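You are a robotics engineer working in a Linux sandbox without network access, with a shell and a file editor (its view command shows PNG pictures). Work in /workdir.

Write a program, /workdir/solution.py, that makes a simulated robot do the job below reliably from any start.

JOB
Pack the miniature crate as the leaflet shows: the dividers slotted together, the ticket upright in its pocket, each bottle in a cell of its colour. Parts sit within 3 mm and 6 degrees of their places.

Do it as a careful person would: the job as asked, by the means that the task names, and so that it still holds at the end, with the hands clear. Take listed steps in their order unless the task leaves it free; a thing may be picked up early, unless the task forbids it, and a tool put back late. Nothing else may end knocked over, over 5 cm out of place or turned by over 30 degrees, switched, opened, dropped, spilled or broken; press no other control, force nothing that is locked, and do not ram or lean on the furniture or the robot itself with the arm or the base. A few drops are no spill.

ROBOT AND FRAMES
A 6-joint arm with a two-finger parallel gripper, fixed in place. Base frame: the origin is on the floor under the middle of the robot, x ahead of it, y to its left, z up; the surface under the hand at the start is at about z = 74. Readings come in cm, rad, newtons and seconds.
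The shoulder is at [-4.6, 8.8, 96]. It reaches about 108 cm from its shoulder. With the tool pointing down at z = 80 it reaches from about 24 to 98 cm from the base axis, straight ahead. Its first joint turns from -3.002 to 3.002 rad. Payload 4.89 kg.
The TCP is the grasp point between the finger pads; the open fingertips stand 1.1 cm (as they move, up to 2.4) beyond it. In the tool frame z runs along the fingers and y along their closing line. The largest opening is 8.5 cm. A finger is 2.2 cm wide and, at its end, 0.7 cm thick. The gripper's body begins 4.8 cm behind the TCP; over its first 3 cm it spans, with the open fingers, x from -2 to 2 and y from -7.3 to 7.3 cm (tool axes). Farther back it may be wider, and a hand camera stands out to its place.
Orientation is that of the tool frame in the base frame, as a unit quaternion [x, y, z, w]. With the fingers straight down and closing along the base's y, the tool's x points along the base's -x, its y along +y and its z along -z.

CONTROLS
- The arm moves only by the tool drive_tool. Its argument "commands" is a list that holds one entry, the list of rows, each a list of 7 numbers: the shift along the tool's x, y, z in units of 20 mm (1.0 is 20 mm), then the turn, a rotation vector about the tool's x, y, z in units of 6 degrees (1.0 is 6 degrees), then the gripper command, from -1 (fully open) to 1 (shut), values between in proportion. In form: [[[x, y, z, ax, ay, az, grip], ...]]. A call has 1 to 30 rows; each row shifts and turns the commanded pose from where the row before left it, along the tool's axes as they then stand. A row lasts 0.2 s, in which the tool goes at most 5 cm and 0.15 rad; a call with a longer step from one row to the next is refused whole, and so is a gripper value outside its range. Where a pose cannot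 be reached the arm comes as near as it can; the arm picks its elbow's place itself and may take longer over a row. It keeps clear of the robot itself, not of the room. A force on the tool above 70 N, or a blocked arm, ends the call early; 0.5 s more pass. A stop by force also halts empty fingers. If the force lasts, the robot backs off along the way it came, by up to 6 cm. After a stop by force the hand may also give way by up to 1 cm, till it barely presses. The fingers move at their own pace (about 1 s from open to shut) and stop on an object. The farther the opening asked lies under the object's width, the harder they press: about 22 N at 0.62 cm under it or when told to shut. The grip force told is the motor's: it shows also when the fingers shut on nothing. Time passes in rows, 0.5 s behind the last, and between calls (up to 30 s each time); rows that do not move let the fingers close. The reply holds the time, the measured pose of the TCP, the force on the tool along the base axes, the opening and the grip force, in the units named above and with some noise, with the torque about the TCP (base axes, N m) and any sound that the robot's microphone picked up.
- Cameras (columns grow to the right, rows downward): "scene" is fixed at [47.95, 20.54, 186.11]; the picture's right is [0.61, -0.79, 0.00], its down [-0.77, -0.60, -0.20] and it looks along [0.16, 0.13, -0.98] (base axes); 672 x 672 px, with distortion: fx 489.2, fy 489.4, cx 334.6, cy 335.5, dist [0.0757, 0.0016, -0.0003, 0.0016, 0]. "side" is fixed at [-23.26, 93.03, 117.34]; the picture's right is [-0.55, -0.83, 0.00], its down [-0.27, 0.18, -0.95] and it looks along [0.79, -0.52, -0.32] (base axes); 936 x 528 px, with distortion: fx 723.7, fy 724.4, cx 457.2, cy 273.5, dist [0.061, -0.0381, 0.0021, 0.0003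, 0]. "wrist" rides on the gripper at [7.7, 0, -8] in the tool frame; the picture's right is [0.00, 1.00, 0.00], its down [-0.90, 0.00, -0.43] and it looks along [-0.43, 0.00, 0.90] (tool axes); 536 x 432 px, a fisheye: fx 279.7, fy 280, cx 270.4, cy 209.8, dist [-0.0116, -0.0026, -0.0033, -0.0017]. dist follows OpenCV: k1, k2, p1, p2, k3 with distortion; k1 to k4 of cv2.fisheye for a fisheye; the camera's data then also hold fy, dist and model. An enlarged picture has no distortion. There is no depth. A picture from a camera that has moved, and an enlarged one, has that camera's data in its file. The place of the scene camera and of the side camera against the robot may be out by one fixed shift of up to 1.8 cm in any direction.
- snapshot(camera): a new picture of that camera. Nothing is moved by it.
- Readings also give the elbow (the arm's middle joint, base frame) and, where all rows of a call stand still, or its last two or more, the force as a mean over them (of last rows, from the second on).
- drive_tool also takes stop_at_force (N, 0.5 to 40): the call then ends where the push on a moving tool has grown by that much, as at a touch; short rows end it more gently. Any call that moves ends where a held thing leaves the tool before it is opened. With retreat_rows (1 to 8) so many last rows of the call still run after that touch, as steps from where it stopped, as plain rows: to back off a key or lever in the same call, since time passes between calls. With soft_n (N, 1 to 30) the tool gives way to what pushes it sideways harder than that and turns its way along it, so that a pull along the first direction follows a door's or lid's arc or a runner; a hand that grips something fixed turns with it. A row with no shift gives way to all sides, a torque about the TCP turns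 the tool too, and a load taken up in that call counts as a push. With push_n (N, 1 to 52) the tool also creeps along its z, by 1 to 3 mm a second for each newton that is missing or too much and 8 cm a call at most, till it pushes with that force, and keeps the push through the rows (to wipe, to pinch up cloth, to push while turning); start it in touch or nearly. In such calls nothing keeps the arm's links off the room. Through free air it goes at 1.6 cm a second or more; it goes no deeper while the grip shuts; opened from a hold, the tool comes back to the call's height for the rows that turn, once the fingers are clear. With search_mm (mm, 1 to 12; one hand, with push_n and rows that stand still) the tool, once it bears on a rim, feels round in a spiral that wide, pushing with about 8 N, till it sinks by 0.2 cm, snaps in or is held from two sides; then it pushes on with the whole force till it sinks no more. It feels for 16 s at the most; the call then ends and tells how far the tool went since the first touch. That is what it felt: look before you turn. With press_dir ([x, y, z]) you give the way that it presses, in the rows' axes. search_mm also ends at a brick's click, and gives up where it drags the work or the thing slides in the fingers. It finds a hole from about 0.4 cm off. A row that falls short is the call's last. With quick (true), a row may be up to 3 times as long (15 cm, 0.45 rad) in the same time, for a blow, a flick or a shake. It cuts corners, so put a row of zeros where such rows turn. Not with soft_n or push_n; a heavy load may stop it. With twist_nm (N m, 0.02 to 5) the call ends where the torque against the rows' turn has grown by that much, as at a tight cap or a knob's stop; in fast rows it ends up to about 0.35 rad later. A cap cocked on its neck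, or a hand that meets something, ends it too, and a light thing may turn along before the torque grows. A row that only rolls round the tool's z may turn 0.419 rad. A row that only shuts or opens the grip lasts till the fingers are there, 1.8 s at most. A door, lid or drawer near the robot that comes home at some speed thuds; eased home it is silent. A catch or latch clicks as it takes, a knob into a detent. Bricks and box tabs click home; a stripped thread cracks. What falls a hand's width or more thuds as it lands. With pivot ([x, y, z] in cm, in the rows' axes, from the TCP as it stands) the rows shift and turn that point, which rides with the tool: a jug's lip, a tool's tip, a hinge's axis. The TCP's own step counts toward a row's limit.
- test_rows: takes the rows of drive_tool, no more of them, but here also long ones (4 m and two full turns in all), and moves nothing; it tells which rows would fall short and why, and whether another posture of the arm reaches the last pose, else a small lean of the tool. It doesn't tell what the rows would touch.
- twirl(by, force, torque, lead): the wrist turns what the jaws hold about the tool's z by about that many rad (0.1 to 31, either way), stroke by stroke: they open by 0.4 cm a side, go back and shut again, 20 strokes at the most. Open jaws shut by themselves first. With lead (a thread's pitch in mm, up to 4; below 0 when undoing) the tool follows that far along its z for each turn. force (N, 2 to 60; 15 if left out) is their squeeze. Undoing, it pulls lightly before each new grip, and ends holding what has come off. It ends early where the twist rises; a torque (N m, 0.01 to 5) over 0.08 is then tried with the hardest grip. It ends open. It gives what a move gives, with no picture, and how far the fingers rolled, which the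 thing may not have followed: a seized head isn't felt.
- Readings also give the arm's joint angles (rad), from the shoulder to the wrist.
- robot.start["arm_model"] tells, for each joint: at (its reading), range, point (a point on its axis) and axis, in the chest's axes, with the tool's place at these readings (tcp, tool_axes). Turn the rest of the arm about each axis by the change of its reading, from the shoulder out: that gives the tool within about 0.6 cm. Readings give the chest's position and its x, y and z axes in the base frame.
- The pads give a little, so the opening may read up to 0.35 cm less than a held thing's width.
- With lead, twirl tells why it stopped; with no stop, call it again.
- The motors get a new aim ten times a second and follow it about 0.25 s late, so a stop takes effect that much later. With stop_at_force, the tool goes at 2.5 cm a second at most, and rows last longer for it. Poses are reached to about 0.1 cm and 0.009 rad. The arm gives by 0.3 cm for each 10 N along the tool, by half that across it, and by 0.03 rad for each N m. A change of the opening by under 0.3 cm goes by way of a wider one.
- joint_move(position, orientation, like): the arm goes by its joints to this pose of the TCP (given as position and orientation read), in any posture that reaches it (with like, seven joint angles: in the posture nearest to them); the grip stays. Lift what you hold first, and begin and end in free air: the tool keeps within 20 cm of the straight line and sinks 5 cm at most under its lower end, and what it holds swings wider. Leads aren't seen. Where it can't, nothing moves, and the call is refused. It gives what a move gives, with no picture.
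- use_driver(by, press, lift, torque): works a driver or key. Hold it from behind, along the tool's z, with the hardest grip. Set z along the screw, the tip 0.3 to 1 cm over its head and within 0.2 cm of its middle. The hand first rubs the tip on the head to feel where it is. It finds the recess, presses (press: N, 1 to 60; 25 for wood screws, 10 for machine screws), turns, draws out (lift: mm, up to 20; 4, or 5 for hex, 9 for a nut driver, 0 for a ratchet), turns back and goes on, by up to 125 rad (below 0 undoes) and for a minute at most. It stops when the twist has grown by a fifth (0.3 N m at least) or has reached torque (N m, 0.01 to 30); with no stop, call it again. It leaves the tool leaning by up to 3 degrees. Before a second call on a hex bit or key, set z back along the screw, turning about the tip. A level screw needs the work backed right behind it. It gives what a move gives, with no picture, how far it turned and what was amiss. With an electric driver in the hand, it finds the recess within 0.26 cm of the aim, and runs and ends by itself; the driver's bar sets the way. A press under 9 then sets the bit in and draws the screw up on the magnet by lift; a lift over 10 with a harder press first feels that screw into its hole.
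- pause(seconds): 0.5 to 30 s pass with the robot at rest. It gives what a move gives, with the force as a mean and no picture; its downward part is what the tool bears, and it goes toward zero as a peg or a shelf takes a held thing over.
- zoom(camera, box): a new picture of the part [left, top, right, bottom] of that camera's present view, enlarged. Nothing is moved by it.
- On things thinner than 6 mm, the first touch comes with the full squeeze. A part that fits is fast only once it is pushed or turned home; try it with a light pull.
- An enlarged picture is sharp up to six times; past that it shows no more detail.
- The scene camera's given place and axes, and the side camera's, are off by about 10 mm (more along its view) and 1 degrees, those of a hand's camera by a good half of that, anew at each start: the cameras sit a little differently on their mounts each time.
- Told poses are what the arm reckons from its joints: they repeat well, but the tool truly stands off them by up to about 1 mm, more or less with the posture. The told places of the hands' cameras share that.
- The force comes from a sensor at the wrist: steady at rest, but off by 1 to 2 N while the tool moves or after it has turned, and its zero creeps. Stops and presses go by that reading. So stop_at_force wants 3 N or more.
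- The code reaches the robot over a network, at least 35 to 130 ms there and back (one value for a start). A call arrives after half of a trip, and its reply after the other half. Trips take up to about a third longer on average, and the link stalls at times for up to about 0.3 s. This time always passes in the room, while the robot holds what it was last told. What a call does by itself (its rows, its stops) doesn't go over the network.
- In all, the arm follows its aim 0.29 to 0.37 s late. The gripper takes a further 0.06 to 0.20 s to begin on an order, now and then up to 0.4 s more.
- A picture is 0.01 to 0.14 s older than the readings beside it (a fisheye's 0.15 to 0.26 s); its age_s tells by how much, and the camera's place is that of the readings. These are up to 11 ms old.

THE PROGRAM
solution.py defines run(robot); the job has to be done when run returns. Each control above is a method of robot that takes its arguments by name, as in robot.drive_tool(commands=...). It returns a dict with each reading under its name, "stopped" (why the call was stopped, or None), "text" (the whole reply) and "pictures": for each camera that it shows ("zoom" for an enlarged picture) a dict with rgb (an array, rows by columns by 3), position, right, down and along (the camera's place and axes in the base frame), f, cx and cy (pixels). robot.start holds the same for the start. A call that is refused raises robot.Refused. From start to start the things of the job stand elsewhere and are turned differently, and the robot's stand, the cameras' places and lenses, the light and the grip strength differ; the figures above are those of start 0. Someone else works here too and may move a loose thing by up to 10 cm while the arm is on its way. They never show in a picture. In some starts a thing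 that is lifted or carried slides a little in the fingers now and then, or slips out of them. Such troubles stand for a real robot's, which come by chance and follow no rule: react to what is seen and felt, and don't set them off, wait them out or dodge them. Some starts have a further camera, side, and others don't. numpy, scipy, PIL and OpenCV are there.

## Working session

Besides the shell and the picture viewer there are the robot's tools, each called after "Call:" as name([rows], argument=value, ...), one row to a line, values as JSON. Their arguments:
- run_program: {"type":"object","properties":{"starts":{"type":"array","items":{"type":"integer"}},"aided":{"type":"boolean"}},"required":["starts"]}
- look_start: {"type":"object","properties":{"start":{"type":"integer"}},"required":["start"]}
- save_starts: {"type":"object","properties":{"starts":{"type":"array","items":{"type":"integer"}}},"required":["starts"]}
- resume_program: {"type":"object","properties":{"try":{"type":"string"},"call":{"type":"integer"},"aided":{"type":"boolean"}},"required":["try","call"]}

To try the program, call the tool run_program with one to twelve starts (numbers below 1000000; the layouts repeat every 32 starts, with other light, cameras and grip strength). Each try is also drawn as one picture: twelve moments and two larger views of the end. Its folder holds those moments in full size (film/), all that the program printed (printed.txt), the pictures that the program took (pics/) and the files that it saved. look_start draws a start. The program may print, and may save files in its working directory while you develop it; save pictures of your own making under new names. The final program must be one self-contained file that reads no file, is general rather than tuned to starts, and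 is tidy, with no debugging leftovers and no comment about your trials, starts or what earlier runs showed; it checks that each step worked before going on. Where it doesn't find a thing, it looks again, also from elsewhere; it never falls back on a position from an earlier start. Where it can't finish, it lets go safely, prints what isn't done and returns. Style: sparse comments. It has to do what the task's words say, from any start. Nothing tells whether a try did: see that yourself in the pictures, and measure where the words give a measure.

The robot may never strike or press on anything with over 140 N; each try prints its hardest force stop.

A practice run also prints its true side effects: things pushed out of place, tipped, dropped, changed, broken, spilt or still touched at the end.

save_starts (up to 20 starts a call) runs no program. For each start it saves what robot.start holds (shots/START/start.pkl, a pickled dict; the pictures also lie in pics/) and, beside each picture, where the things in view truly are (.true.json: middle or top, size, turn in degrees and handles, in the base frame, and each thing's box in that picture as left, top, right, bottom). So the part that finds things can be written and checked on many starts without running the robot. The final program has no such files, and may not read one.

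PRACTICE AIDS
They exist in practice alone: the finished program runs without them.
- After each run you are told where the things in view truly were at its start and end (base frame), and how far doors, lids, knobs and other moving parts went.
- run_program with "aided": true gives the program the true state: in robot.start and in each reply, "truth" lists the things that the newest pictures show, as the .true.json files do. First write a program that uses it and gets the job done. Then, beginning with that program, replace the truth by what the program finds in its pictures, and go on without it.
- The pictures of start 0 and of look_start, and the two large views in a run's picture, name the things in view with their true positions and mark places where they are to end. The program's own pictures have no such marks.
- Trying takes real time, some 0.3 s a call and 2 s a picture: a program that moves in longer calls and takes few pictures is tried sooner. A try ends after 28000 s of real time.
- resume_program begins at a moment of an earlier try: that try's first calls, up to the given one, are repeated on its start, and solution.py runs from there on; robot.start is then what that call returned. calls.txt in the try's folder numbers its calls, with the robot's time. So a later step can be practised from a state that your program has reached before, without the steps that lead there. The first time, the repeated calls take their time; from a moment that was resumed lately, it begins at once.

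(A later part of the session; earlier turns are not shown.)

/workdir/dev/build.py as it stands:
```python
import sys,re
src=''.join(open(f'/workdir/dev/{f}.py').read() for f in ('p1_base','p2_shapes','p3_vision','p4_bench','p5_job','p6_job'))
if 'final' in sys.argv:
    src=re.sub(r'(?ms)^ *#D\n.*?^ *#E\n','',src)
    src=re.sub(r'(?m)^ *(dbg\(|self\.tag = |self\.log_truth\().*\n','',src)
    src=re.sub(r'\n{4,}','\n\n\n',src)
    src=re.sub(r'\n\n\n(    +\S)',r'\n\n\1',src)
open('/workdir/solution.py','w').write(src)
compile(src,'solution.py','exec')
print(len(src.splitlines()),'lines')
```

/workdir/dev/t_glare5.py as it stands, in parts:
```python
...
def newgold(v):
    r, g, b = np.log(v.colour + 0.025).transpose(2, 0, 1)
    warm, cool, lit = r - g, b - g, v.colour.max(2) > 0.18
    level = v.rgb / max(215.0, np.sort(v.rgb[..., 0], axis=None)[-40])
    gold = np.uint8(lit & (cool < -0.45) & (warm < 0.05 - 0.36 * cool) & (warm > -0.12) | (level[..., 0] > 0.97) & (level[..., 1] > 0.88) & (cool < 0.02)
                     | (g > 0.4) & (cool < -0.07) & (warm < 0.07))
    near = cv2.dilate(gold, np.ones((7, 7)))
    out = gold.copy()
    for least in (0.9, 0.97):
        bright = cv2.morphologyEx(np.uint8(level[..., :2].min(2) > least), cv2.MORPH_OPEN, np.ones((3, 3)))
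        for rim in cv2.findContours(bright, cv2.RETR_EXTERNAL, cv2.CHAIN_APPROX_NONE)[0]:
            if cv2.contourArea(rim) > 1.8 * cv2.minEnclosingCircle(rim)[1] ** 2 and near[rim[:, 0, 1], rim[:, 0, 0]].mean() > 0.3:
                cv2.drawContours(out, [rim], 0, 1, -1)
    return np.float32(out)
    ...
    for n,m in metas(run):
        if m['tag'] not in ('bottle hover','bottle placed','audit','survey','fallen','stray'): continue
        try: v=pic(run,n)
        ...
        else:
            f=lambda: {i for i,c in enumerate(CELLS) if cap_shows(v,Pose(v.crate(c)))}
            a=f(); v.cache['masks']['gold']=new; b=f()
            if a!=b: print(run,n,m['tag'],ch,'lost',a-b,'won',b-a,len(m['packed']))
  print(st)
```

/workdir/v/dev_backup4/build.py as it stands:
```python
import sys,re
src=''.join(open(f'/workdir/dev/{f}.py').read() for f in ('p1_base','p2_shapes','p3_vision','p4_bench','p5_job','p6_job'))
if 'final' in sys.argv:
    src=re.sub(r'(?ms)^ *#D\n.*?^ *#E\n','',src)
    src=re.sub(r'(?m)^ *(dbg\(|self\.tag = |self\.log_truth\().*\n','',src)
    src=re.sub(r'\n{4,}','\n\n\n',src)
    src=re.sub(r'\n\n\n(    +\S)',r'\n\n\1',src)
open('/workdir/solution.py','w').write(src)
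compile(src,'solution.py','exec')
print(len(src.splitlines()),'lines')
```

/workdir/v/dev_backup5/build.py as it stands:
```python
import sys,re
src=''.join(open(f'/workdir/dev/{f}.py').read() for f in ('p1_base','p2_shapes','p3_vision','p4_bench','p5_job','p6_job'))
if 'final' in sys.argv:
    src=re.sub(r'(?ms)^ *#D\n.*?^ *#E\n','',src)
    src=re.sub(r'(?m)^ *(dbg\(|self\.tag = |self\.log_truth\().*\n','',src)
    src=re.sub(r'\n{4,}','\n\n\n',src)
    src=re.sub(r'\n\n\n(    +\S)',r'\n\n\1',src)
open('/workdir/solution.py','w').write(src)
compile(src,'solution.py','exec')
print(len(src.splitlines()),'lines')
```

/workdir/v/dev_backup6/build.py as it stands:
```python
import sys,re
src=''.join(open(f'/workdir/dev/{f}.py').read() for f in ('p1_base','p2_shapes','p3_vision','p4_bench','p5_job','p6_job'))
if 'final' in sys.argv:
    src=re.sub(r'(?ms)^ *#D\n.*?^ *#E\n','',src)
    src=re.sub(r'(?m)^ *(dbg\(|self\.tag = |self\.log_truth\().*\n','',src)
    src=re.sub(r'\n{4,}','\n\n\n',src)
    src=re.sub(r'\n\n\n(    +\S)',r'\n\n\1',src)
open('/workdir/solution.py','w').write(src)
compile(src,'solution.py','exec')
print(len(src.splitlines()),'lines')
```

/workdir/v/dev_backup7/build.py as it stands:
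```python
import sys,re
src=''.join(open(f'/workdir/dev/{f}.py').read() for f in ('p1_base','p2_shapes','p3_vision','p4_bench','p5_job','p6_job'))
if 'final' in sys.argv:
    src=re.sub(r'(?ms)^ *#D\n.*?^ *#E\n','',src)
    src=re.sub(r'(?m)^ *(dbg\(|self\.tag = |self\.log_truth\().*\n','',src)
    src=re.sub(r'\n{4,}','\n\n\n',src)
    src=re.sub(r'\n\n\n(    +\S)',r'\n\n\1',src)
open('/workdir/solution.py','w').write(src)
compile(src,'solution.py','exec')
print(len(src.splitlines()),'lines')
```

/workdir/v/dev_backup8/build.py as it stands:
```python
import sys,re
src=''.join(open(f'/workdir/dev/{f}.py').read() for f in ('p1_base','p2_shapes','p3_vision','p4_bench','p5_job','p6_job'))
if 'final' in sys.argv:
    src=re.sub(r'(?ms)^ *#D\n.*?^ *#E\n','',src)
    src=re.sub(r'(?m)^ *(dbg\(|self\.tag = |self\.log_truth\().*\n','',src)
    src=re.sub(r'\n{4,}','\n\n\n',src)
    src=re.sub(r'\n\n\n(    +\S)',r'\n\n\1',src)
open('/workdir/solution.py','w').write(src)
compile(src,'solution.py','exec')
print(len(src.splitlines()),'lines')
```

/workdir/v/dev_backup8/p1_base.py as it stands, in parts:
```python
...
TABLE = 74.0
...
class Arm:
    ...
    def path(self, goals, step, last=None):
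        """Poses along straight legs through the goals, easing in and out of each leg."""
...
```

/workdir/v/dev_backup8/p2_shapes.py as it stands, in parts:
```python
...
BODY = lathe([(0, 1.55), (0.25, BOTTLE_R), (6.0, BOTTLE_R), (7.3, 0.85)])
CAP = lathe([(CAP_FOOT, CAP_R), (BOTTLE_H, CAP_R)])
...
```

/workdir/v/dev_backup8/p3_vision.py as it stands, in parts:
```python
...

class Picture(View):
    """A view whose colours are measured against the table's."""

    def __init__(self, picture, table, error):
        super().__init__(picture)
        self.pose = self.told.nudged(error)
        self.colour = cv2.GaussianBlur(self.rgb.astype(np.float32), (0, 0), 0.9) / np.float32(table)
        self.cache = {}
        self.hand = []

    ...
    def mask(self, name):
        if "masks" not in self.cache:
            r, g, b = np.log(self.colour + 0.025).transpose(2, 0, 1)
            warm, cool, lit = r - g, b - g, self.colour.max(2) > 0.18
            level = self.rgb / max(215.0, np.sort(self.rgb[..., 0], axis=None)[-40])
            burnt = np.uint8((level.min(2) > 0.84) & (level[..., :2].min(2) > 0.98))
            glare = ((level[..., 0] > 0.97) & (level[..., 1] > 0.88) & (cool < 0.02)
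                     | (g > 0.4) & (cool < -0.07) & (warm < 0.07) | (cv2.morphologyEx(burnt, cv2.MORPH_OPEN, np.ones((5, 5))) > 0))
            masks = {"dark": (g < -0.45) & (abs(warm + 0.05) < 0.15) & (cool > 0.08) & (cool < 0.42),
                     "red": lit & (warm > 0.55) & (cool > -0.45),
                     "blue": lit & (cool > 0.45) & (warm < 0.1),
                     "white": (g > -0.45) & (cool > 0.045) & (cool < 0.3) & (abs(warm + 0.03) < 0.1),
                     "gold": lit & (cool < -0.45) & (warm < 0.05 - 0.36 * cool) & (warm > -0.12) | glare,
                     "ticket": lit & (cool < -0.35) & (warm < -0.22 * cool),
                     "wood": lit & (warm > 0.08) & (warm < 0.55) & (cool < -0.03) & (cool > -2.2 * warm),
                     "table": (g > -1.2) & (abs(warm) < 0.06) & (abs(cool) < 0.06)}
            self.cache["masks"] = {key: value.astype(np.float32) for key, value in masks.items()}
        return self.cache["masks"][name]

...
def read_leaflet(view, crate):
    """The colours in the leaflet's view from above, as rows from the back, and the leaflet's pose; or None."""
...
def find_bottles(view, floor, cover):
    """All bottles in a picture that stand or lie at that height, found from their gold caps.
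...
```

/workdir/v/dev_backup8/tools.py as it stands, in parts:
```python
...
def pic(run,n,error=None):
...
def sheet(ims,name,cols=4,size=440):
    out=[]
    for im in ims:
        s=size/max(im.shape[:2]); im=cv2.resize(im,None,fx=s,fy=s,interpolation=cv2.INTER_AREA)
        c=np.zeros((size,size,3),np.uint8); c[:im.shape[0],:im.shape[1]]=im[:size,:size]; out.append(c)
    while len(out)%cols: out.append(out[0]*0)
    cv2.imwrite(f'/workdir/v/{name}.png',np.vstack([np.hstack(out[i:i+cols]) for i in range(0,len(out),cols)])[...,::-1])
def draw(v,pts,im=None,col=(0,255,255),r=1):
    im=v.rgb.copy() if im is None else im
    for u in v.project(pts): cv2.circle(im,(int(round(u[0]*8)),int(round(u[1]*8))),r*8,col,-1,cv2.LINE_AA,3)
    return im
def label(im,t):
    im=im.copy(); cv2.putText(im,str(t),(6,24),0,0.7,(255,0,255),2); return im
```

View /workdir/v/glare.png

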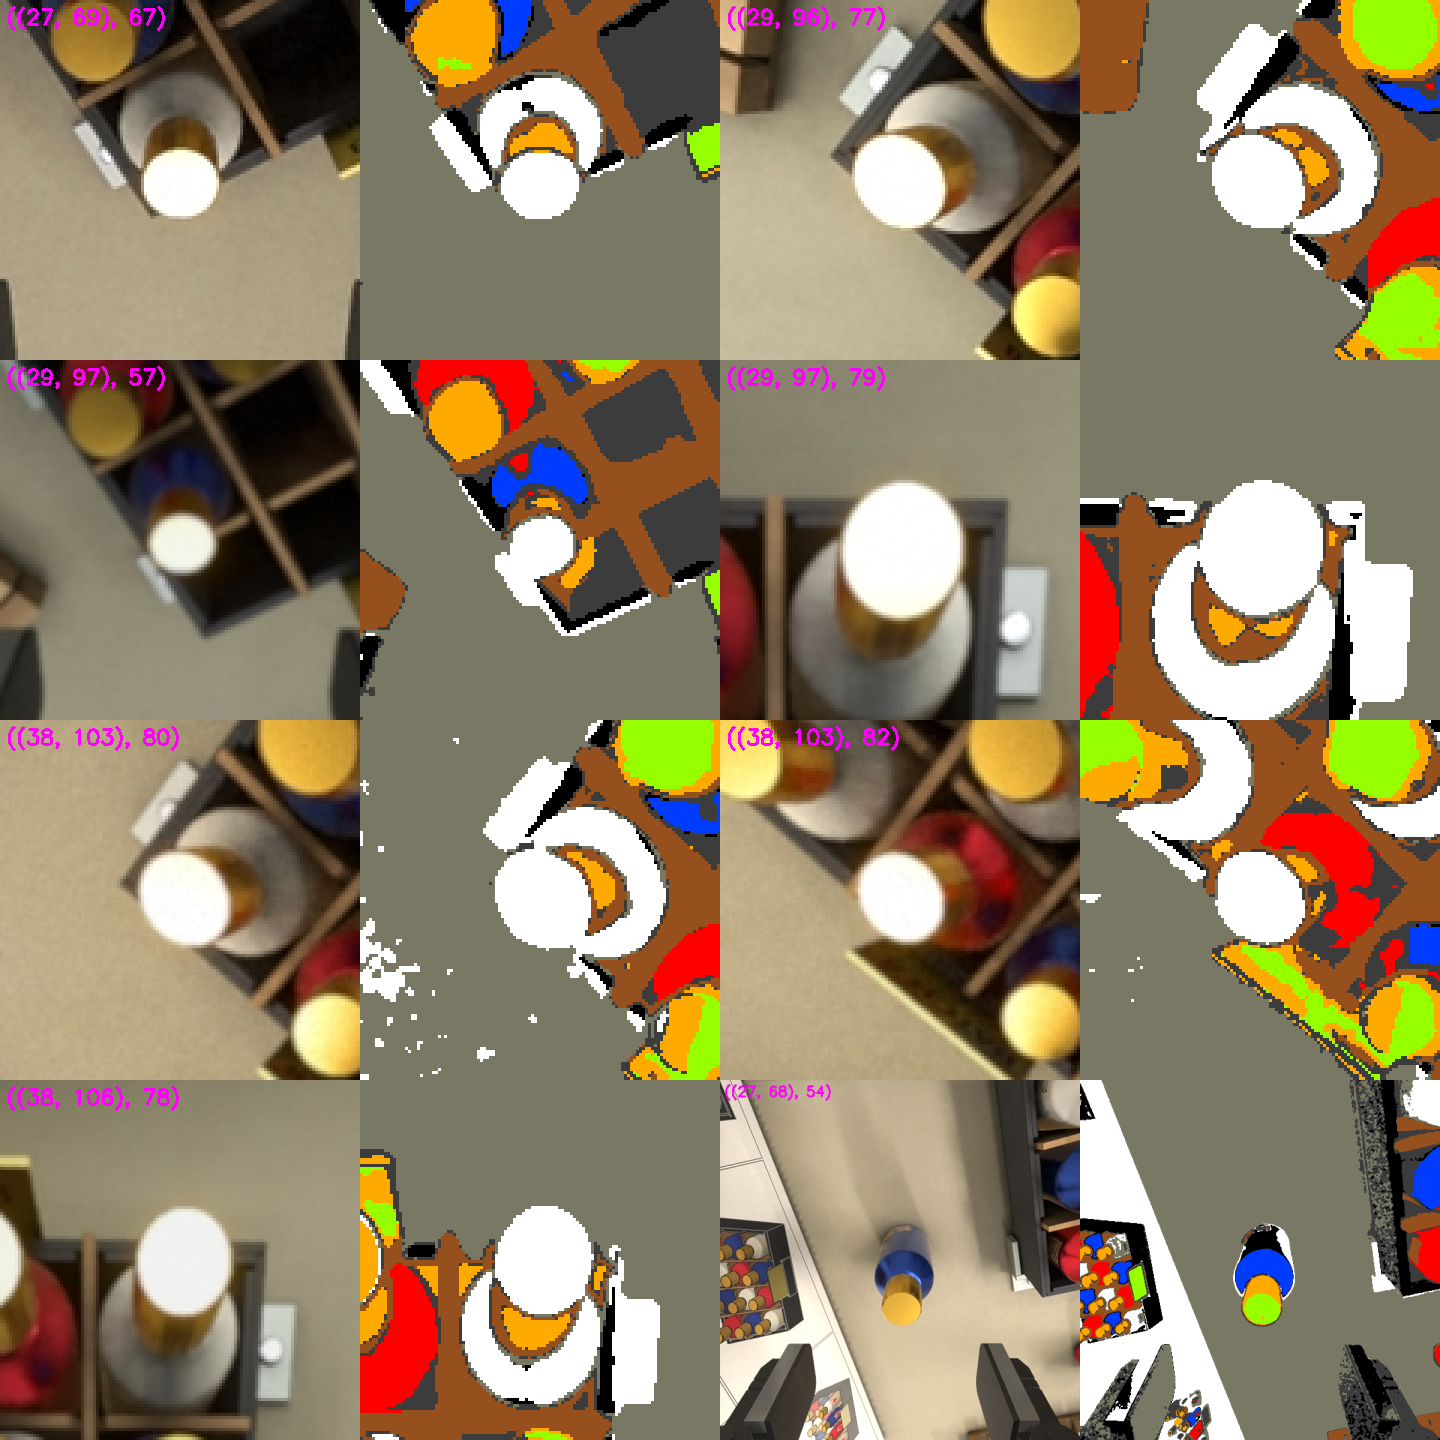

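```bash
cd /workdir/dev; python3 - <<'EOF'
s=open('t_glare5.py').read()
s=s.replace("for least in (0.9, 0.97):","for least,touch in ((0.9,0.3), (0.95,-1)):").replace("> 1.8 *","> 2.05 *").replace(".mean() > 0.3:",".mean() > touch:")
s=s.replace("'fallen','stray'): continue","'fallen','stray','leaflet'): continue")
s=s.replace("        else:\n            f=lambda: {i","""        elif m['tag']=='leaflet':
            a=read_leaflet(v,v.crate); v.cache['masks']['gold']=new; b=read_leaflet(v,v.crate)
            if bool(a)!=bool(b) or a and (a[0]!=b[0] or np.linalg.norm(a[1].p-b[1].p)>0.2): print(run,n,'LEAFLET',a,b)
        else:
            f=lambda: {i""")
s=s.replace("if a!=b: print(run,n,m['tag'],ch,'lost'","st['won']+=len(b-a)\n            if a-b or max(b-a,default=0)>len(m['packed']): print(run,n,m['tag'],ch,'lost'")
open('t_glare5.py','w').write(s)
EOF
(python3 t_glare5.py 24 25 27 > /tmp/g1 &  python3 t_glare5.py 28 29 38 > /tmp/g2; wait); cat /tmp/g1 /tmp/g2
```

```text
(24, 33) 39 bottle hover 2232 [] [('r', 0.89)]
(24, 34) 47 bottle hover 1325 [('w', 0.87)] [('w', 1.0)]
(24, 35) 53 bottle hover 2348 [('r', 0.44)] [('r', 0.59)]
(24, 38) 48 bottle hover 4289 [] [('b', 0.8)]
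(25, 43) 19 survey 44 [] [('r', 0.89)]
(25, 44) 48 fallen 42 [('b', 0.73), ('b', 0.44), ('b', 0.5)] [('b', 0.74), ('b', 0.72)]
(25, 44) 89 bottle hover 27172 [('w', 0.42)] []
(27, 65) 37 bottle hover 329 [('r', 0.81)] [('r', 0.93)]
(27, 68) 50 bottle hover 4858 [('w', 0.73), ('w', 0.46)] [('w', 0.81)]
(27, 68) 54 bottle hover 9455 [('w', 0.45)] []
(27, 68) 56 bottle hover 1729 [('w', 0.82)] [('w', 0.95)]
(27, 68) 68 bottle hover 839 [('w', 0.8)] [('w', 0.93)]
(27, 71) 26 survey 33095 [('w', 0.46), ('w', 0.63), ('w', 0.62), ('w', 0.67)] [('w', 0.76), ('w', 0.69), ('w', 0.72)]
Counter({'bottle hover': 308, 'bottle placed': 293, 'leaflet': 258, 'bottle placed changed': 117, 'audit': 72, 'bottle hover changed': 63, 'survey': 47, 'audit changed': 46, 'leaflet changed': 39, 'won': 36, 'fallen': 33, 'survey changed': 9, 'fallen changed': 9, 'stray': 4})
(28, 75) 74 bottle hover 256 [('r', 0.83)] [('r', 0.94)]
(28, 76) 27 fallen 1341 [] [('b', 0.67)]
(29, 100) 30 fallen 1105 [('r', 0.54)] [('r', 0.66), ('r', 0.81)]
(29, 100) 33 fallen 2003 [] [('r', 0.83)]
(29, 100) 147 bottle hover 283 [('r', 0.75)] [('r', 0.89)]
(29, 78) 49 bottle hover 1965 [] [('b', 0.54)]
(29, 96) 41 fallen 267 [('w', 0.96), ('w', 0.43), ('w', 0.7)] [('w', 0.92), ('w', 0.73)]
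(38, 102) 12 survey 291 [] [('r', 0.88), ('b', 0.66)]
(38, 102) 13 survey 101 [('b', 0.56)] [('r', 0.81), ('b', 0.61)]
(38, 102) 14 survey 179 [] [('r', 0.82), ('b', 0.61)]
(38, 102) 24 fallen 87 [] [('r', 0.83)]
(38, 102) 36 fallen 182 [] [('r', 0.85), ('b', 0.6)]
(38, 103) 17 survey 83 [] [('r', 0.85)]
(38, 103) 46 fallen 1117 [] [('w', 0.86)]
(38, 103) 48 fallen 63 [] [('r', 0.86)]
(38, 105) 35 fallen 212 [] [('w', 0.77)]
(38, 109) 59 bottle hover 1580 [] [('w', 0.61)]
(38, 109) 61 bottle hover 508 [('w', 0.49)] [('w', 0.63)]
(38, 109) 63 bottle hover 1186 [] [('r', 0.91)]
(38, 109) 64 bottle hover 149 [('r', 0.76)] [('r', 0.93)]
(38, 109) 65 bottle hover 1041 [('r', 0.47)] [('r', 0.95)]
Counter({'bottle hover': 381, 'fallen': 316, 'leaflet': 258, 'bottle placed': 258, 'survey': 103, 'bottle placed changed': 86, 'bottle hover changed': 73, 'fallen changed': 63, 'audit': 57, 'won': 45, 'audit changed': 35, 'stray': 33, 'leaflet changed': 18, 'survey changed': 8, 'stray changed': 7})
```

```bash
cd /workdir/dev; cat ed.py; python3 - <<'EOF'
s=open('p3_vision.py').read()
old=s[s.index("            burnt = np.uint8("):s.index('            masks = {"dark"')]
new='''            gold = (lit & (cool < -0.45) & (warm < 0.05 - 0.36 * cool) & (warm > -0.12)
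                    | (level[..., 0] > 0.97) & (level[..., 1] > 0.88) & (cool < 0.02) | (g > 0.4) & (cool < -0.07) & (warm < 0.07))
'''
s=s.replace(old,new)
s=s.replace('''"gold": lit & (cool < -0.45) & (warm < 0.05 - 0.36 * cool) & (warm > -0.12) | glare,''','''"gold": with_glare(np.uint8(gold), level[..., :2].min(2)),''')
s=s.replace('''class Picture(View):
''','''def with_glare(gold, level):
    """Adds the tops of caps that mirror a lamp: bright round patches, the less bright of them only beside gold."""
    beside = cv2.dilate(gold, np.ones((7, 7)))
    for least, share in ((0.9, 0.3), (0.95, 0.0)):
        bright = cv2.morphologyEx(np.uint8(level > least), cv2.MORPH_OPEN, np.ones((3, 3)))
        for rim in cv2.findContours(bright, cv2.RETR_EXTERNAL, cv2.CHAIN_APPROX_NONE)[0]:
            if cv2.contourArea(rim) > 2.05 * cv2.minEnclosingCircle(rim)[1] ** 2 and beside[rim[:, 0, 1], rim[:, 0, 0]].mean() >= share:
                cv2.drawContours(gold, [rim], 0, 1, -1)
    return gold


class Picture(View):
''')
open('p3_vision.py','w').write(s)
EOF
python3 - <<'EOF'
import sys; sys.path.insert(0,'/workdir/dev')
from t_glare5 import *
for run,n in (((38,109),59),((38,102),12),((27,69),67)):
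    v=pic(run,n); print((v.mask('gold')!=newgold(v)).sum())
ims=[]
for run,n in (((38,102),12),((38,103),46),((38,105),35),((29,100),33)):
    v=pic(run,n); im=v.rgb.copy()
    for b in find_bottles(v,TABLE,[]): im=draw(v,b.pose(np.r_[CAP[::3],BODY[::3]]),im)
    ims.append(label(im,(run,n)))
sheet(ims,'glare',cols=2,size=560)
EOF
```

```text
def sub(f, pairs):
    s=open('/workdir/dev/'+f).read()
    for a,b in pairs:
        assert s.count(a)==1,(f,a,s.count(a))
        s=s.replace(a,b)
    open('/workdir/dev/'+f,'w').write(s)
def between(f,a,b,new):
    s=open('/workdir/dev/'+f).read()
    i=s.index(a); j=s.index(b,i) if b else len(s)
    open('/workdir/dev/'+f,'w').write(s[:i]+new+s[j:])
0
0
0
```

View /workdir/v/glare.png

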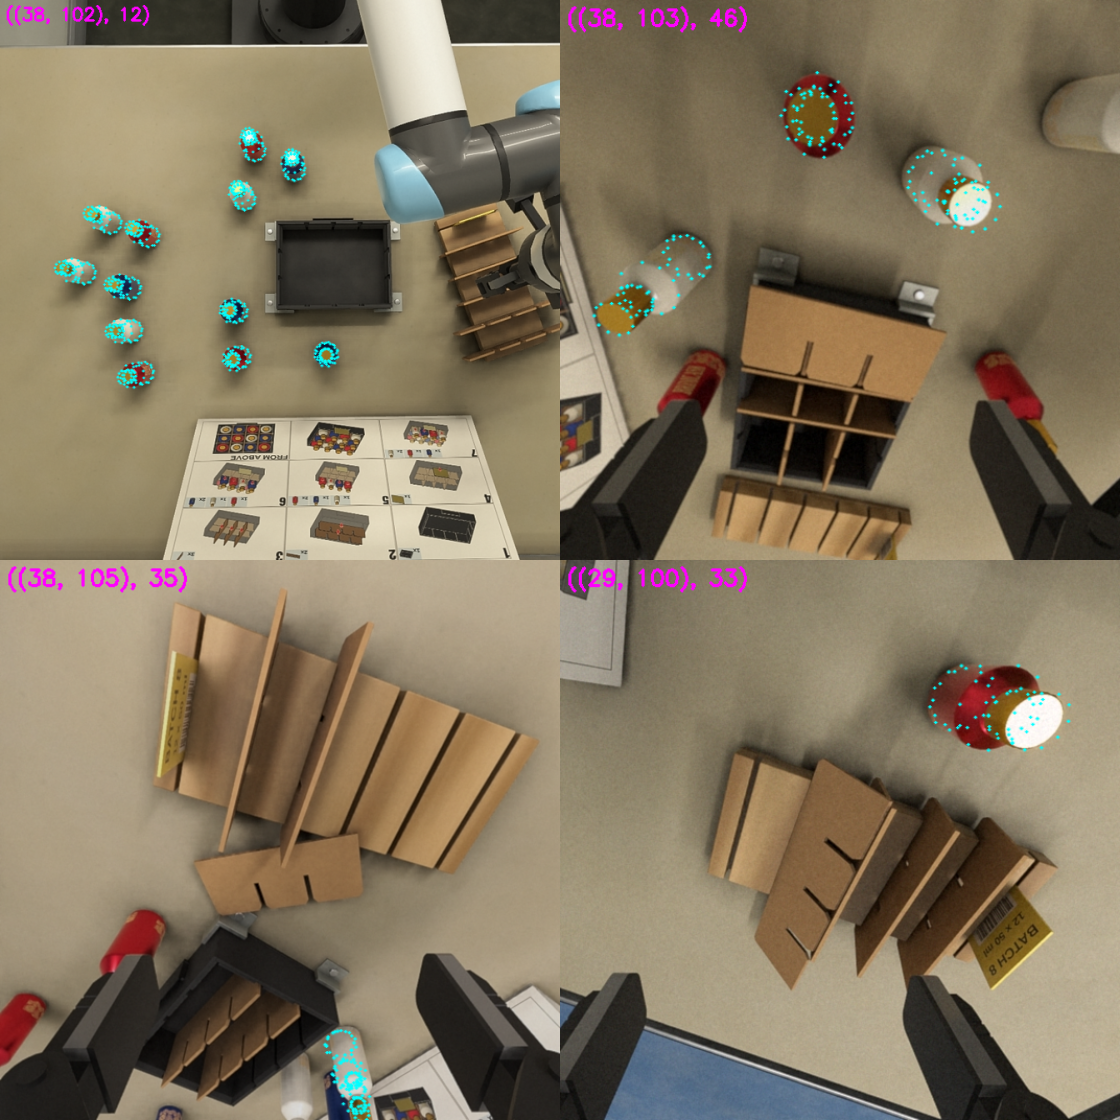

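```bash
cd /workdir/dev; python3 build.py; which black yapf autopep8 pyflakes flake8 pylint ruff; python3 -c "import pyflakes" 2>&1
```

```text
1923 lines
Traceback (most recent call last):
  File "<string>", line 1, in <module>
    import pyflakes
ModuleNotFoundError: No module named 'pyflakes'which: no black in (/usr/local/sbin:/usr/local/bin:/usr/sbin:/usr/bin:/sbin:/bin)
which: no yapf in (/usr/local/sbin:/usr/local/bin:/usr/sbin:/usr/bin:/sbin:/bin)
which: no autopep8 in (/usr/local/sbin:/usr/local/bin:/usr/sbin:/usr/bin:/sbin:/bin)
which: no pyflakes in (/usr/local/sbin:/usr/local/bin:/usr/sbin:/usr/bin:/sbin:/bin)
which: no flake8 in (/usr/local/sbin:/usr/local/bin:/usr/sbin:/usr/bin:/sbin:/bin)
which: no pylint in (/usr/local/sbin:/usr/local/bin:/usr/sbin:/usr/bin:/sbin:/bin)
which: no ruff in (/usr/local/sbin:/usr/local/bin:/usr/sbin:/usr/bin:/sbin:/bin)
```

Call:
run_program(starts=[110,111,128,129,130,131,132,133], aided=true)

```text
start 110: the program ran to its end; ended at 694 s after 391 calls; force stops 0; side effects: none; picture: runs/040_start110/film.png
truly, at the start (base frame, cm): long divider middle [32.1, 83.6, 77.6], turned -42.0 degrees; long divider middle [34.8, 86.6, 77.6], turned -42.0 degrees; short divider middle [24.1, 74.7, 77.6], turned -42.0 degrees; short divider middle [26.8, 77.7, 77.6], turned -42.0 degrees; short divider middle [29.5, 80.6, 77.6], turned -42.0 degrees; batch ticket middle [21.5, 71.8, 77.9], turned -42.0 degrees; round red miniature middle [73.4, 56.1, 78.9], turned 127.0 degrees; round blue miniature middle [61.6, 34.5, 78.9], turned -175.0 degrees; round white miniature middle [58.5, 54.8, 78.9], turned 119.0 degrees; round red miniature middle [41.9, 55.7, 78.9], turned 72.0 degrees; round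 blue miniature middle [30.4, 54.8, 78.9], turned -159.0 degrees; round white miniature middle [64.7, 51.2, 78.9], turned 74.0 degrees; round red miniature middle [78.8, 47.3, 78.9], turned -103.0 degrees; round blue miniature middle [75.9, 38.7, 78.9], turned 25.0 degrees; round white miniature middle [81.8, 58.9, 78.9], turned -87.0 degrees; round red miniature middle [64.8, 64.3, 78.9], turned -23.0 degrees
truly, at the end (base frame, cm): long divider middle [46.3, 64.7, 77.4], turned -45.0 degrees; long divider middle [49.1, 67.6, 77.4], turned -45.0 degrees; short divider middle [44.8, 69.0, 77.4], turned -134.0 degrees; short divider middle [50.6, 63.3, 77.4], turned -135.0 degrees; short divider middle [47.7, 66.1, 77.4], turned 46.0 degrees; batch ticket middle [42.8, 61.1, 78.7], turned -45.0 degrees; round red miniature middle [49.1, 64.7, 79.3], turned 139.0 degrees; round blue miniature middle [51.9, 61.8, 79.3], turned -144.0 degrees; round white miniature middle [49.2, 58.7, 79.3], turned 79.0 degrees; round red miniature middle [46.1, 73.4, 79.3], turned 72.0 degrees; round blue miniature middle [43.2, 70.5, 79.3], turned 171.0 degrees; round white miniature middle [52.1, 67.5, 79.3], turned 89.0 degrees; round red miniature middle [43.5, 64.6, 79.3], turned -103.0 degrees; round blue miniature middle [46.3, 61.7, 79.3], turned 10.0 degrees; round white miniature middle [40.6, 67.7, 79.3], turned -72.0 degrees; round red miniature middle [55.0, 64.8, 79.3], turned -23.0 degrees
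Trying again: it slipped out of the fingers.
The crate is packed.

start 111: the program ran to its end; ended at 718 s after 399 calls; force stops 0; side effects: none; picture: runs/040_start111/film.png
truly, at the start (base frame, cm): long divider middle [26.1, 80.7, 77.6], turned -52.0 degrees; long divider middle [29.3, 83.2, 77.6], turned -52.0 degrees; short divider middle [16.7, 73.3, 77.6], turned -52.0 degrees; short divider middle [19.9, 75.7, 77.6], turned -52.0 degrees; short divider middle [23.0, 78.2, 77.6], turned -52.0 degrees; batch ticket middle [13.7, 70.8, 77.9], turned -52.0 degrees; round red miniature middle [47.7, 68.9, 78.9], turned -163.0 degrees; round blue miniature middle [56.2, 64.4, 78.9], turned 105.0 degrees; round white miniature middle [64.1, 38.1, 78.9], turned 142.0 degrees; round red miniature middle [29.0, 46.4, 78.9], turned 62.0 degrees; round blue miniature middle [64.2, 48.3, 78.9], turned -72.0 degrees; round white miniature middle [75.9, 54.7, 78.9], turned -176.0 degrees; round red miniature middle [89.0, 41.1, 78.9], turned -152.0 degrees; round blue miniature middle [56.4, 40.4, 78.9], turned 131.0 degrees; round white miniature middle [53.8, 46.9, 78.9], turned 170.0 degrees; round red miniature middle [60.7, 24.2, 78.9], turned -99.0 degrees
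truly, at the end (base frame, cm): long divider middle [39.2, 57.7, 77.4], turned -45.0 degrees; long divider middle [42.2, 60.5, 77.4], turned -45.0 degrees; short divider middle [37.8, 62.0, 77.4], turned -136.0 degrees; short divider middle [43.6, 56.2, 77.4], turned -136.0 degrees; short divider middle [40.7, 59.0, 77.4], turned -136.0 degrees; batch ticket middle [35.8, 54.2, 78.7], turned -47.0 degrees; round red miniature middle [39.4, 66.3, 79.3], turned -163.0 degrees; round blue miniature middle [36.5, 63.4, 79.3], turned 60.0 degrees; round white miniature middle [33.5, 60.5, 79.3], turned 142.0 degrees; round red miniature middle [48.0, 57.5, 79.3], turned 62.0 degrees; round blue miniature middle [39.3, 54.8, 79.3], turned -87.0 degrees; round white miniature middle [42.2, 51.9, 79.3], turned 154.0 degrees; round red miniature middle [36.4, 57.7, 79.3], turned -152.0 degrees; round blue miniature middle [45.0, 54.6, 79.3], turned 146.0 degrees; round white miniature middle [45.1, 60.5, 79.3], turned -175.0 degrees; round red miniature middle [42.2, 57.5, 79.3], turned -54.0 degrees
Trying again: it slipped out of the fingers.
The crate is packed.

start 128: the program ran to its end; ended at 793 s after 436 calls; force stops 0; side effects: none; picture: runs/040_start128/film.png
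truly, at the start (base frame, cm): long divider middle [41.2, 72.3, 77.6], turned -21.0 degrees; long divider middle [42.6, 76.1, 77.6], turned -21.0 degrees; short divider middle [37.0, 61.1, 77.6], turned -21.0 degrees; short divider middle [38.4, 64.8, 77.6], turned -21.0 degrees; short divider middle [39.8, 68.6, 77.6], turned -21.0 degrees; batch ticket middle [35.7, 57.4, 77.9], turned -21.0 degrees; round red miniature middle [89.4, 32.8, 78.9], turned 159.0 degrees; round blue miniature middle [73.4, 51.8, 78.9], turned -11.0 degrees; round white miniature middle [78.9, 29.4, 78.9], turned -180.0 degrees; round red miniature middle [78.5, 43.3, 78.9], turned 129.0 degrees; round blue miniature middle [55.0, 28.8, 78.9], turned 65.0 degrees; round white miniature middle [84.3, 45.5, 78.9], turned 46.0 degrees; round red miniature middle [60.2, 15.7, 78.9], turned -170.0 degrees; round blue miniature middle [80.5, 17.8, 78.9], turned -119.0 degrees; round white miniature middle [68.2, 31.3, 78.9], turned 4.0 degrees; round red miniature middle [100.3, 43.3, 78.9], turned 10.0 degrees
truly, at the end (base frame, cm): long divider middle [53.3, 50.5, 77.4], turned -45.0 degrees; long divider middle [56.2, 53.4, 77.4], turned -45.0 degrees; short divider middle [51.9, 54.9, 77.4], turned 45.0 degrees; short divider middle [57.6, 49.0, 77.4], turned 45.0 degrees; short divider middle [54.8, 52.0, 77.4], turned -135.0 degrees; batch ticket middle [49.8, 47.1, 78.7], turned -46.0 degrees; round red miniature middle [56.3, 50.6, 79.3], turned -141.0 degrees; round blue miniature middle [59.2, 47.6, 79.3], turned -22.0 degrees; round white miniature middle [47.5, 53.7, 79.3], turned -150.0 degrees; round red miniature middle [53.3, 59.2, 79.3], turned 144.0 degrees;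 round blue miniature middle [50.4, 56.5, 79.3], turned 139.0 degrees; round white miniature middle [56.2, 44.7, 79.3], turned 69.0 degrees; round red miniature middle [61.9, 50.5, 79.3], turned -146.0 degrees; round blue miniature middle [53.3, 47.7, 79.3], turned -74.0 degrees; round white miniature middle [53.3, 53.4, 79.3], turned 64.0 degrees; round red miniature middle [50.4, 50.6, 79.3], turned 55.0 degrees
Trying again: it slipped out of the fingers.
Trying again: the white bottle is not where it was.
Trying again: it slipped out of the fingers.
Trying again: it slipped out of the fingers.
Trying again: it slipped out of the fingers.
The crate is packed.

start 129: the program ran to its end; ended at 676 s after 379 calls; force stops 0; side effects: none; picture: runs/040_start129/film.png
truly, at the start (base frame, cm): long divider middle [35.0, 82.0, 77.6], turned -29.0 degrees; long divider middle [36.9, 85.5, 77.6], turned -29.0 degrees; short divider middle [29.2, 71.5, 77.6], turned -29.0 degrees; short divider middle [31.2, 75.0, 77.6], turned -29.0 degrees; short divider middle [33.1, 78.5, 77.6], turned -29.0 degrees; batch ticket middle [27.3, 68.1, 77.9], turned -29.0 degrees; round red miniature middle [61.2, 24.6, 78.9], turned 166.0 degrees; round blue miniature middle [50.9, 39.4, 78.9], turned -111.0 degrees; round white miniature middle [66.1, 31.7, 78.9], turned 102.0 degrees; round red miniature middle [56.0, 66.4, 78.9], turned -135.0 degrees; round blue miniature middle [44.0, 32.7, 78.9], turned 155.0 degrees; round white miniature middle [78.5, 54.6, 78.9], turned 159.0 degrees; round red miniature middle [59.0, 60.2, 78.9], turned -30.0 degrees; round blue miniature middle [84.2, 29.5, 78.9], turned 155.0 degrees; round white miniature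 middle [73.9, 17.9, 78.9], turned 148.0 degrees; round red miniature middle [76.5, 45.5, 78.9], turned -158.0 degrees
truly, at the end (base frame, cm): long divider middle [42.8, 54.1, 77.4], turned -45.0 degrees; long divider middle [45.6, 57.0, 77.4], turned -45.0 degrees; short divider middle [41.2, 58.4, 77.4], turned 46.0 degrees; short divider middle [47.1, 52.7, 77.4], turned -134.0 degrees; short divider middle [44.2, 55.5, 77.4], turned -134.0 degrees; batch ticket middle [39.3, 50.5, 78.7], turned -44.0 degrees; round red miniature middle [39.9, 54.1, 79.3], turned -164.0 degrees; round blue miniature middle [45.6, 59.9, 79.3], turned -96.0 degrees; round white miniature middle [48.7, 57.0, 79.3], turned 132.0 degrees; round red miniature middle [51.5, 54.1, 79.3], turned -135.0 degrees; round blue miniature middle [48.7, 51.3, 79.3], turned 170.0 degrees; round white miniature middle [42.9, 57.0, 79.3], turned 159.0 degrees; round red miniature middle [42.8, 62.8, 79.3], turned -15.0 degrees; round blue miniature middle [42.7, 51.1, 79.3], turned 140.0 degrees; round white miniature middle [45.8, 48.4, 79.3], turned 148.0 degrees; round red miniature middle [45.7, 54.1, 79.3], turned -127.0 degrees
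The crate is packed.

start 130: the program ran to its end; ended at 738 s after 410 calls; force stops 0; side effects: none; picture: runs/040_start130/film.png
truly, at the start (base frame, cm): long divider middle [33.8, 87.7, 77.6], turned -62.0 degrees; long divider middle [37.3, 89.6, 77.6], turned -62.0 degrees; short divider middle [23.2, 82.1, 77.6], turned -62.0 degrees; short divider middle [26.7, 84.0, 77.6], turned -62.0 degrees; short divider middle [30.2, 85.9, 77.6], turned -62.0 degrees; batch ticket middle [19.7, 80.3, 77.9], turned -62.0 degrees; round red miniature middle [51.3, 28.7, 78.9], turned 7.0 degrees; round blue miniature middle [63.4, 66.9, 78.9], turned 99.0 degrees; round white miniature middle [48.9, 75.2, 78.9], turned 33.0 degrees; round red miniature middle [52.5, 43.4, 78.9], turned 115.0 degrees; round blue miniature middle [39.9, 48.8, 78.9], turned -105.0 degrees; round white miniature middle [77.4, 48.2, 78.9], turned 4.0 degrees; round red miniature middle [64.1, 28.8, 78.9], turned -10.0 degrees; round blue miniature middle [54.4, 58.7, 78.9], turned -86.0 degrees; round white miniature middle [70.5, 52.6, 78.9], turned 62.0 degrees; round red miniature middle [64.8, 57.4, 78.9], turned 124.0 degrees
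truly, at the end (base frame, cm): long divider middle [39.3, 64.7, 77.4], turned -45.0 degrees; long divider middle [42.2, 67.6, 77.4], turned -45.0 degrees; short divider middle [37.9, 69.0, 77.4], turned -135.0 degrees; short divider middle [43.6, 63.3, 77.4], turned -135.0 degrees; short divider middle [40.8, 66.2, 77.4], turned -135.0 degrees; batch ticket middle [35.9, 61.3, 78.7], turned -45.0 degrees; round red miniature middle [42.3, 64.7, 79.3], turned 52.0 degrees; round blue miniature middle [45.1, 61.8, 79.3], turned 115.0 degrees; round white miniature middle [45.2, 67.6, 79.3], turned 33.0 degrees; round red miniature middle [39.5, 73.4, 79.3], turned 145.0 degrees; round blue miniature middle [36.5, 70.5, 79.3], turned -45.0 degrees; round white miniature middle [33.6, 67.6, 79.3], turned 49.0 degrees; round red miniature middle [36.4, 64.7, 79.3], turned 20.0 degrees; round blue miniature middle [42.3, 70.5, 79.3], turned -71.0 degrees; round white miniature middle [42.2, 59.0, 79.3], turned 120.0 degrees; round red miniature middle [48.0, 64.6, 79.3], turned 139.0 degrees
Trying again: it slipped out of the fingers.
Trying again: it slipped out of the fingers.
Trying again: the white bottle is not where it was.
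The crate is packed.

start 131: the program ran to its end; ended at 719 s after 409 calls; force stops 0; side effects: none; picture: runs/040_start131/film.png
truly, at the start (base frame, cm): long divider middle [31.3, 73.6, 77.6], turned -16.0 degrees; long divider middle [32.4, 77.4, 77.6], turned -16.0 degrees; short divider middle [28.1, 62.0, 77.6], turned -16.0 degrees; short divider middle [29.2, 65.9, 77.6], turned -16.0 degrees; short divider middle [30.3, 69.7, 77.6], turned -16.0 degrees; batch ticket middle [27.1, 58.3, 77.9], turned -16.0 degrees; round red miniature middle [75.2, 52.8, 78.9], turned -24.0 degrees; round blue miniature middle [69.7, 61.6, 78.9], turned -65.0 degrees; round white miniature middle [89.6, 34.8, 78.9], turned 139.0 degrees; round red miniature middle [39.2, 45.2, 78.9], turned -92.0 degrees; round blue miniature middle [94.0, 40.3, 78.9], turned 21.0 degrees; round white miniature middle [65.3, 37.8, 78.9], turned 61.0 degrees; round red miniature middle [54.5, 33.9, 78.9], turned -73.0 degrees; round blue miniature middle [85.0, 31.5, 78.9], turned -123.0 degrees; round white miniature middle [82.8, 50.2, 78.9], turned -103.0 degrees; round red miniature middle [72.7, 40.2, 78.9], turned -2.0 degrees
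truly, at the end (base frame, cm): long divider middle [53.3, 50.7, 77.4], turned -45.0 degrees; long divider middle [56.2, 53.6, 77.4], turned -45.0 degrees; short divider middle [51.8, 55.0, 77.4], turned 45.0 degrees; short divider middle [57.7, 49.3, 77.4], turned 45.0 degrees; short divider middle [54.8, 52.2, 77.4], turned 45.0 degrees; batch ticket middle [50.0, 47.4, 78.7], turned -45.0 degrees; round red miniature middle [56.3, 50.7, 79.3], turned -24.0 degrees; round blue miniature middle [56.2, 56.5, 79.3], turned -65.0 degrees; round white miniature middle [47.5, 53.6, 79.3], turned 142.0 degrees; round red miniature middle [53.4, 59.4, 79.3], turned -92.0 degrees; round blue miniature middle [59.2, 48.0, 79.3], turned 81.0 degrees; round white miniature middle [59.1, 53.6, 79.3], turned 76.0 degrees; round red miniature middle [62.0, 50.7, 79.3], turned -58.0 degrees; round blue miniature middle [50.6, 56.5, 79.3], turned -63.0 degrees; round white miniature middle [53.3, 53.8, 79.3], turned -103.0 degrees; round red miniature middle [50.5, 50.7, 79.3], turned 73.0 degrees
Trying again: it slipped out of the fingers.
Trying again: it slipped out of the fingers.
The crate is packed.

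start 132: the program ran to its end; ended at 671 s after 391 calls; force stops 0; side effects: none; picture: runs/040_start132/film.png
truly, at the start (base frame, cm): long divider middle [24.4, 92.8, 77.6], turned -44.0 degrees; long divider middle [27.2, 95.7, 77.6], turned -44.0 degrees; short divider middle [16.1, 84.2, 77.6], turned -44.0 degrees; short divider middle [18.9, 87.1, 77.6], turned -44.0 degrees; short divider middle [21.6, 90.0, 77.6], turned -44.0 degrees; batch ticket middle [13.4, 81.3, 77.9], turned -44.0 degrees; round red miniature middle [32.9, 56.7, 78.9], turned 124.0 degrees; round blue miniature middle [52.5, 30.4, 78.9], turned -62.0 degrees; round white miniature middle [59.4, 65.2, 78.9], turned 94.0 degrees; round red miniature middle [28.5, 79.8, 78.9], turned -42.0 degrees; round blue miniature middle [37.3, 51.3, 78.9], turned -81.0 degrees; round white miniature middle [68.7, 63.9, 78.9], turned 35.0 degrees; round red miniature middle [69.5, 33.7, 78.9], turned -17.0 degrees; round blue miniature middle [59.2, 39.9, 78.9], turned -75.0 degrees; round white miniature middle [76.5, 51.2, 78.9], turned -91.0 degrees; round red miniature middle [50.7, 52.7, 78.9], turned -175.0 degrees
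truly, at the end (base frame, cm): long divider middle [39.2, 64.7, 77.4], turned -45.0 degrees; long divider middle [42.1, 67.5, 77.4], turned -45.0 degrees; short divider middle [37.8, 69.0, 77.4], turned -135.0 degrees; short divider middle [43.6, 63.2, 77.4], turned -136.0 degrees; short divider middle [40.7, 66.1, 77.4], turned 45.0 degrees; batch ticket middle [35.8, 61.2, 78.7], turned -45.0 degrees; round red miniature middle [39.4, 73.4, 79.3], turned 124.0 degrees; round blue miniature middle [39.3, 61.7, 79.3], turned -77.0 degrees; round white miniature middle [45.1, 67.4, 79.3], turned 109.0 degrees; round red miniature middle [42.2, 64.7, 79.3], turned -57.0 degrees; round blue miniature middle [42.3, 70.5, 79.3], turned -81.0 degrees; round white miniature middle [39.4, 67.6, 79.3], turned 35.0 degrees; round red miniature middle [36.5, 64.6, 79.3], turned -2.0 degrees; round blue miniature middle [45.0, 61.8, 79.3], turned -45.0 degrees; round white miniature middle [33.5, 67.6, 79.3], turned -61.0 degrees; round red miniature middle [48.0, 64.6, 79.3], turned -160.0 degrees
Trying again: the red bottle is not where it was.
The crate is packed.

start 133: the program ran to its end; ended at 669 s after 376 calls; force stops 0; side effects: none; picture: runs/040_start133/film.png
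truly, at the start (base frame, cm): long divider middle [29.4, 72.3, 77.6], turned -46.0 degrees; long divider middle [32.3, 75.1, 77.6], turned -46.0 degrees; short divider middle [20.7, 64.0, 77.6], turned -46.0 degrees; short divider middle [23.6, 66.8, 77.6], turned -46.0 degrees; short divider middle [26.5, 69.6, 77.6], turned -46.0 degrees; batch ticket middle [17.9, 61.3, 77.9], turned -46.0 degrees; round red miniature middle [61.2, 40.6, 78.9], turned -146.0 degrees; round blue miniature middle [87.7, 51.9, 78.9], turned -109.0 degrees; round white miniature middle [46.8, 39.2, 78.9], turned 14.0 degrees; round red miniature middle [69.2, 59.8, 78.9], turned 127.0 degrees; round blue miniature middle [38.3, 32.2, 78.9], turned -25.0 degrees; round white miniature middle [68.5, 44.3, 78.9], turned 5.0 degrees; round red miniature middle [61.8, 67.4, 78.9], turned 178.0 degrees; round blue miniature middle [78.6, 36.9, 78.9], turned -23.0 degrees; round white miniature middle [44.8, 73.1, 78.9], turned -16.0 degrees; round red miniature middle [60.4, 17.5, 78.9], turned -13.0 degrees
truly, at the end (base frame, cm): long divider middle [49.8, 54.1, 77.4], turned -46.0 degrees; long divider middle [52.7, 56.9, 77.4], turned -46.0 degrees; short divider middle [48.4, 58.4, 77.4], turned -136.0 degrees; short divider middle [54.2, 52.6, 77.4], turned -136.0 degrees; short divider middle [51.3, 55.5, 77.4], turned -136.0 degrees; batch ticket middle [46.4, 50.7, 78.7], turned -47.0 degrees; round red miniature middle [58.5, 53.9, 79.3], turned -131.0 degrees; round blue miniature middle [49.7, 51.0, 79.3], turned -124.0 degrees; round white miniature middle [55.6, 56.9, 79.3], turned 28.0 degrees; round red miniature middle [52.7, 54.0, 79.3], turned 127.0 degrees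; round blue miniature middle [52.8, 59.8, 79.3], turned -10.0 degrees; round white miniature middle [44.1, 57.0, 79.3], turned 35.0 degrees; round red miniature middle [50.0, 62.8, 79.3], turned 178.0 degrees; round blue miniature middle [55.6, 51.1, 79.3], turned -8.0 degrees; round white miniature middle [50.0, 56.9, 79.3], turned -30.0 degrees; round red miniature middle [46.8, 54.0, 79.3], turned 17.0 degrees
The crate is packed.
```

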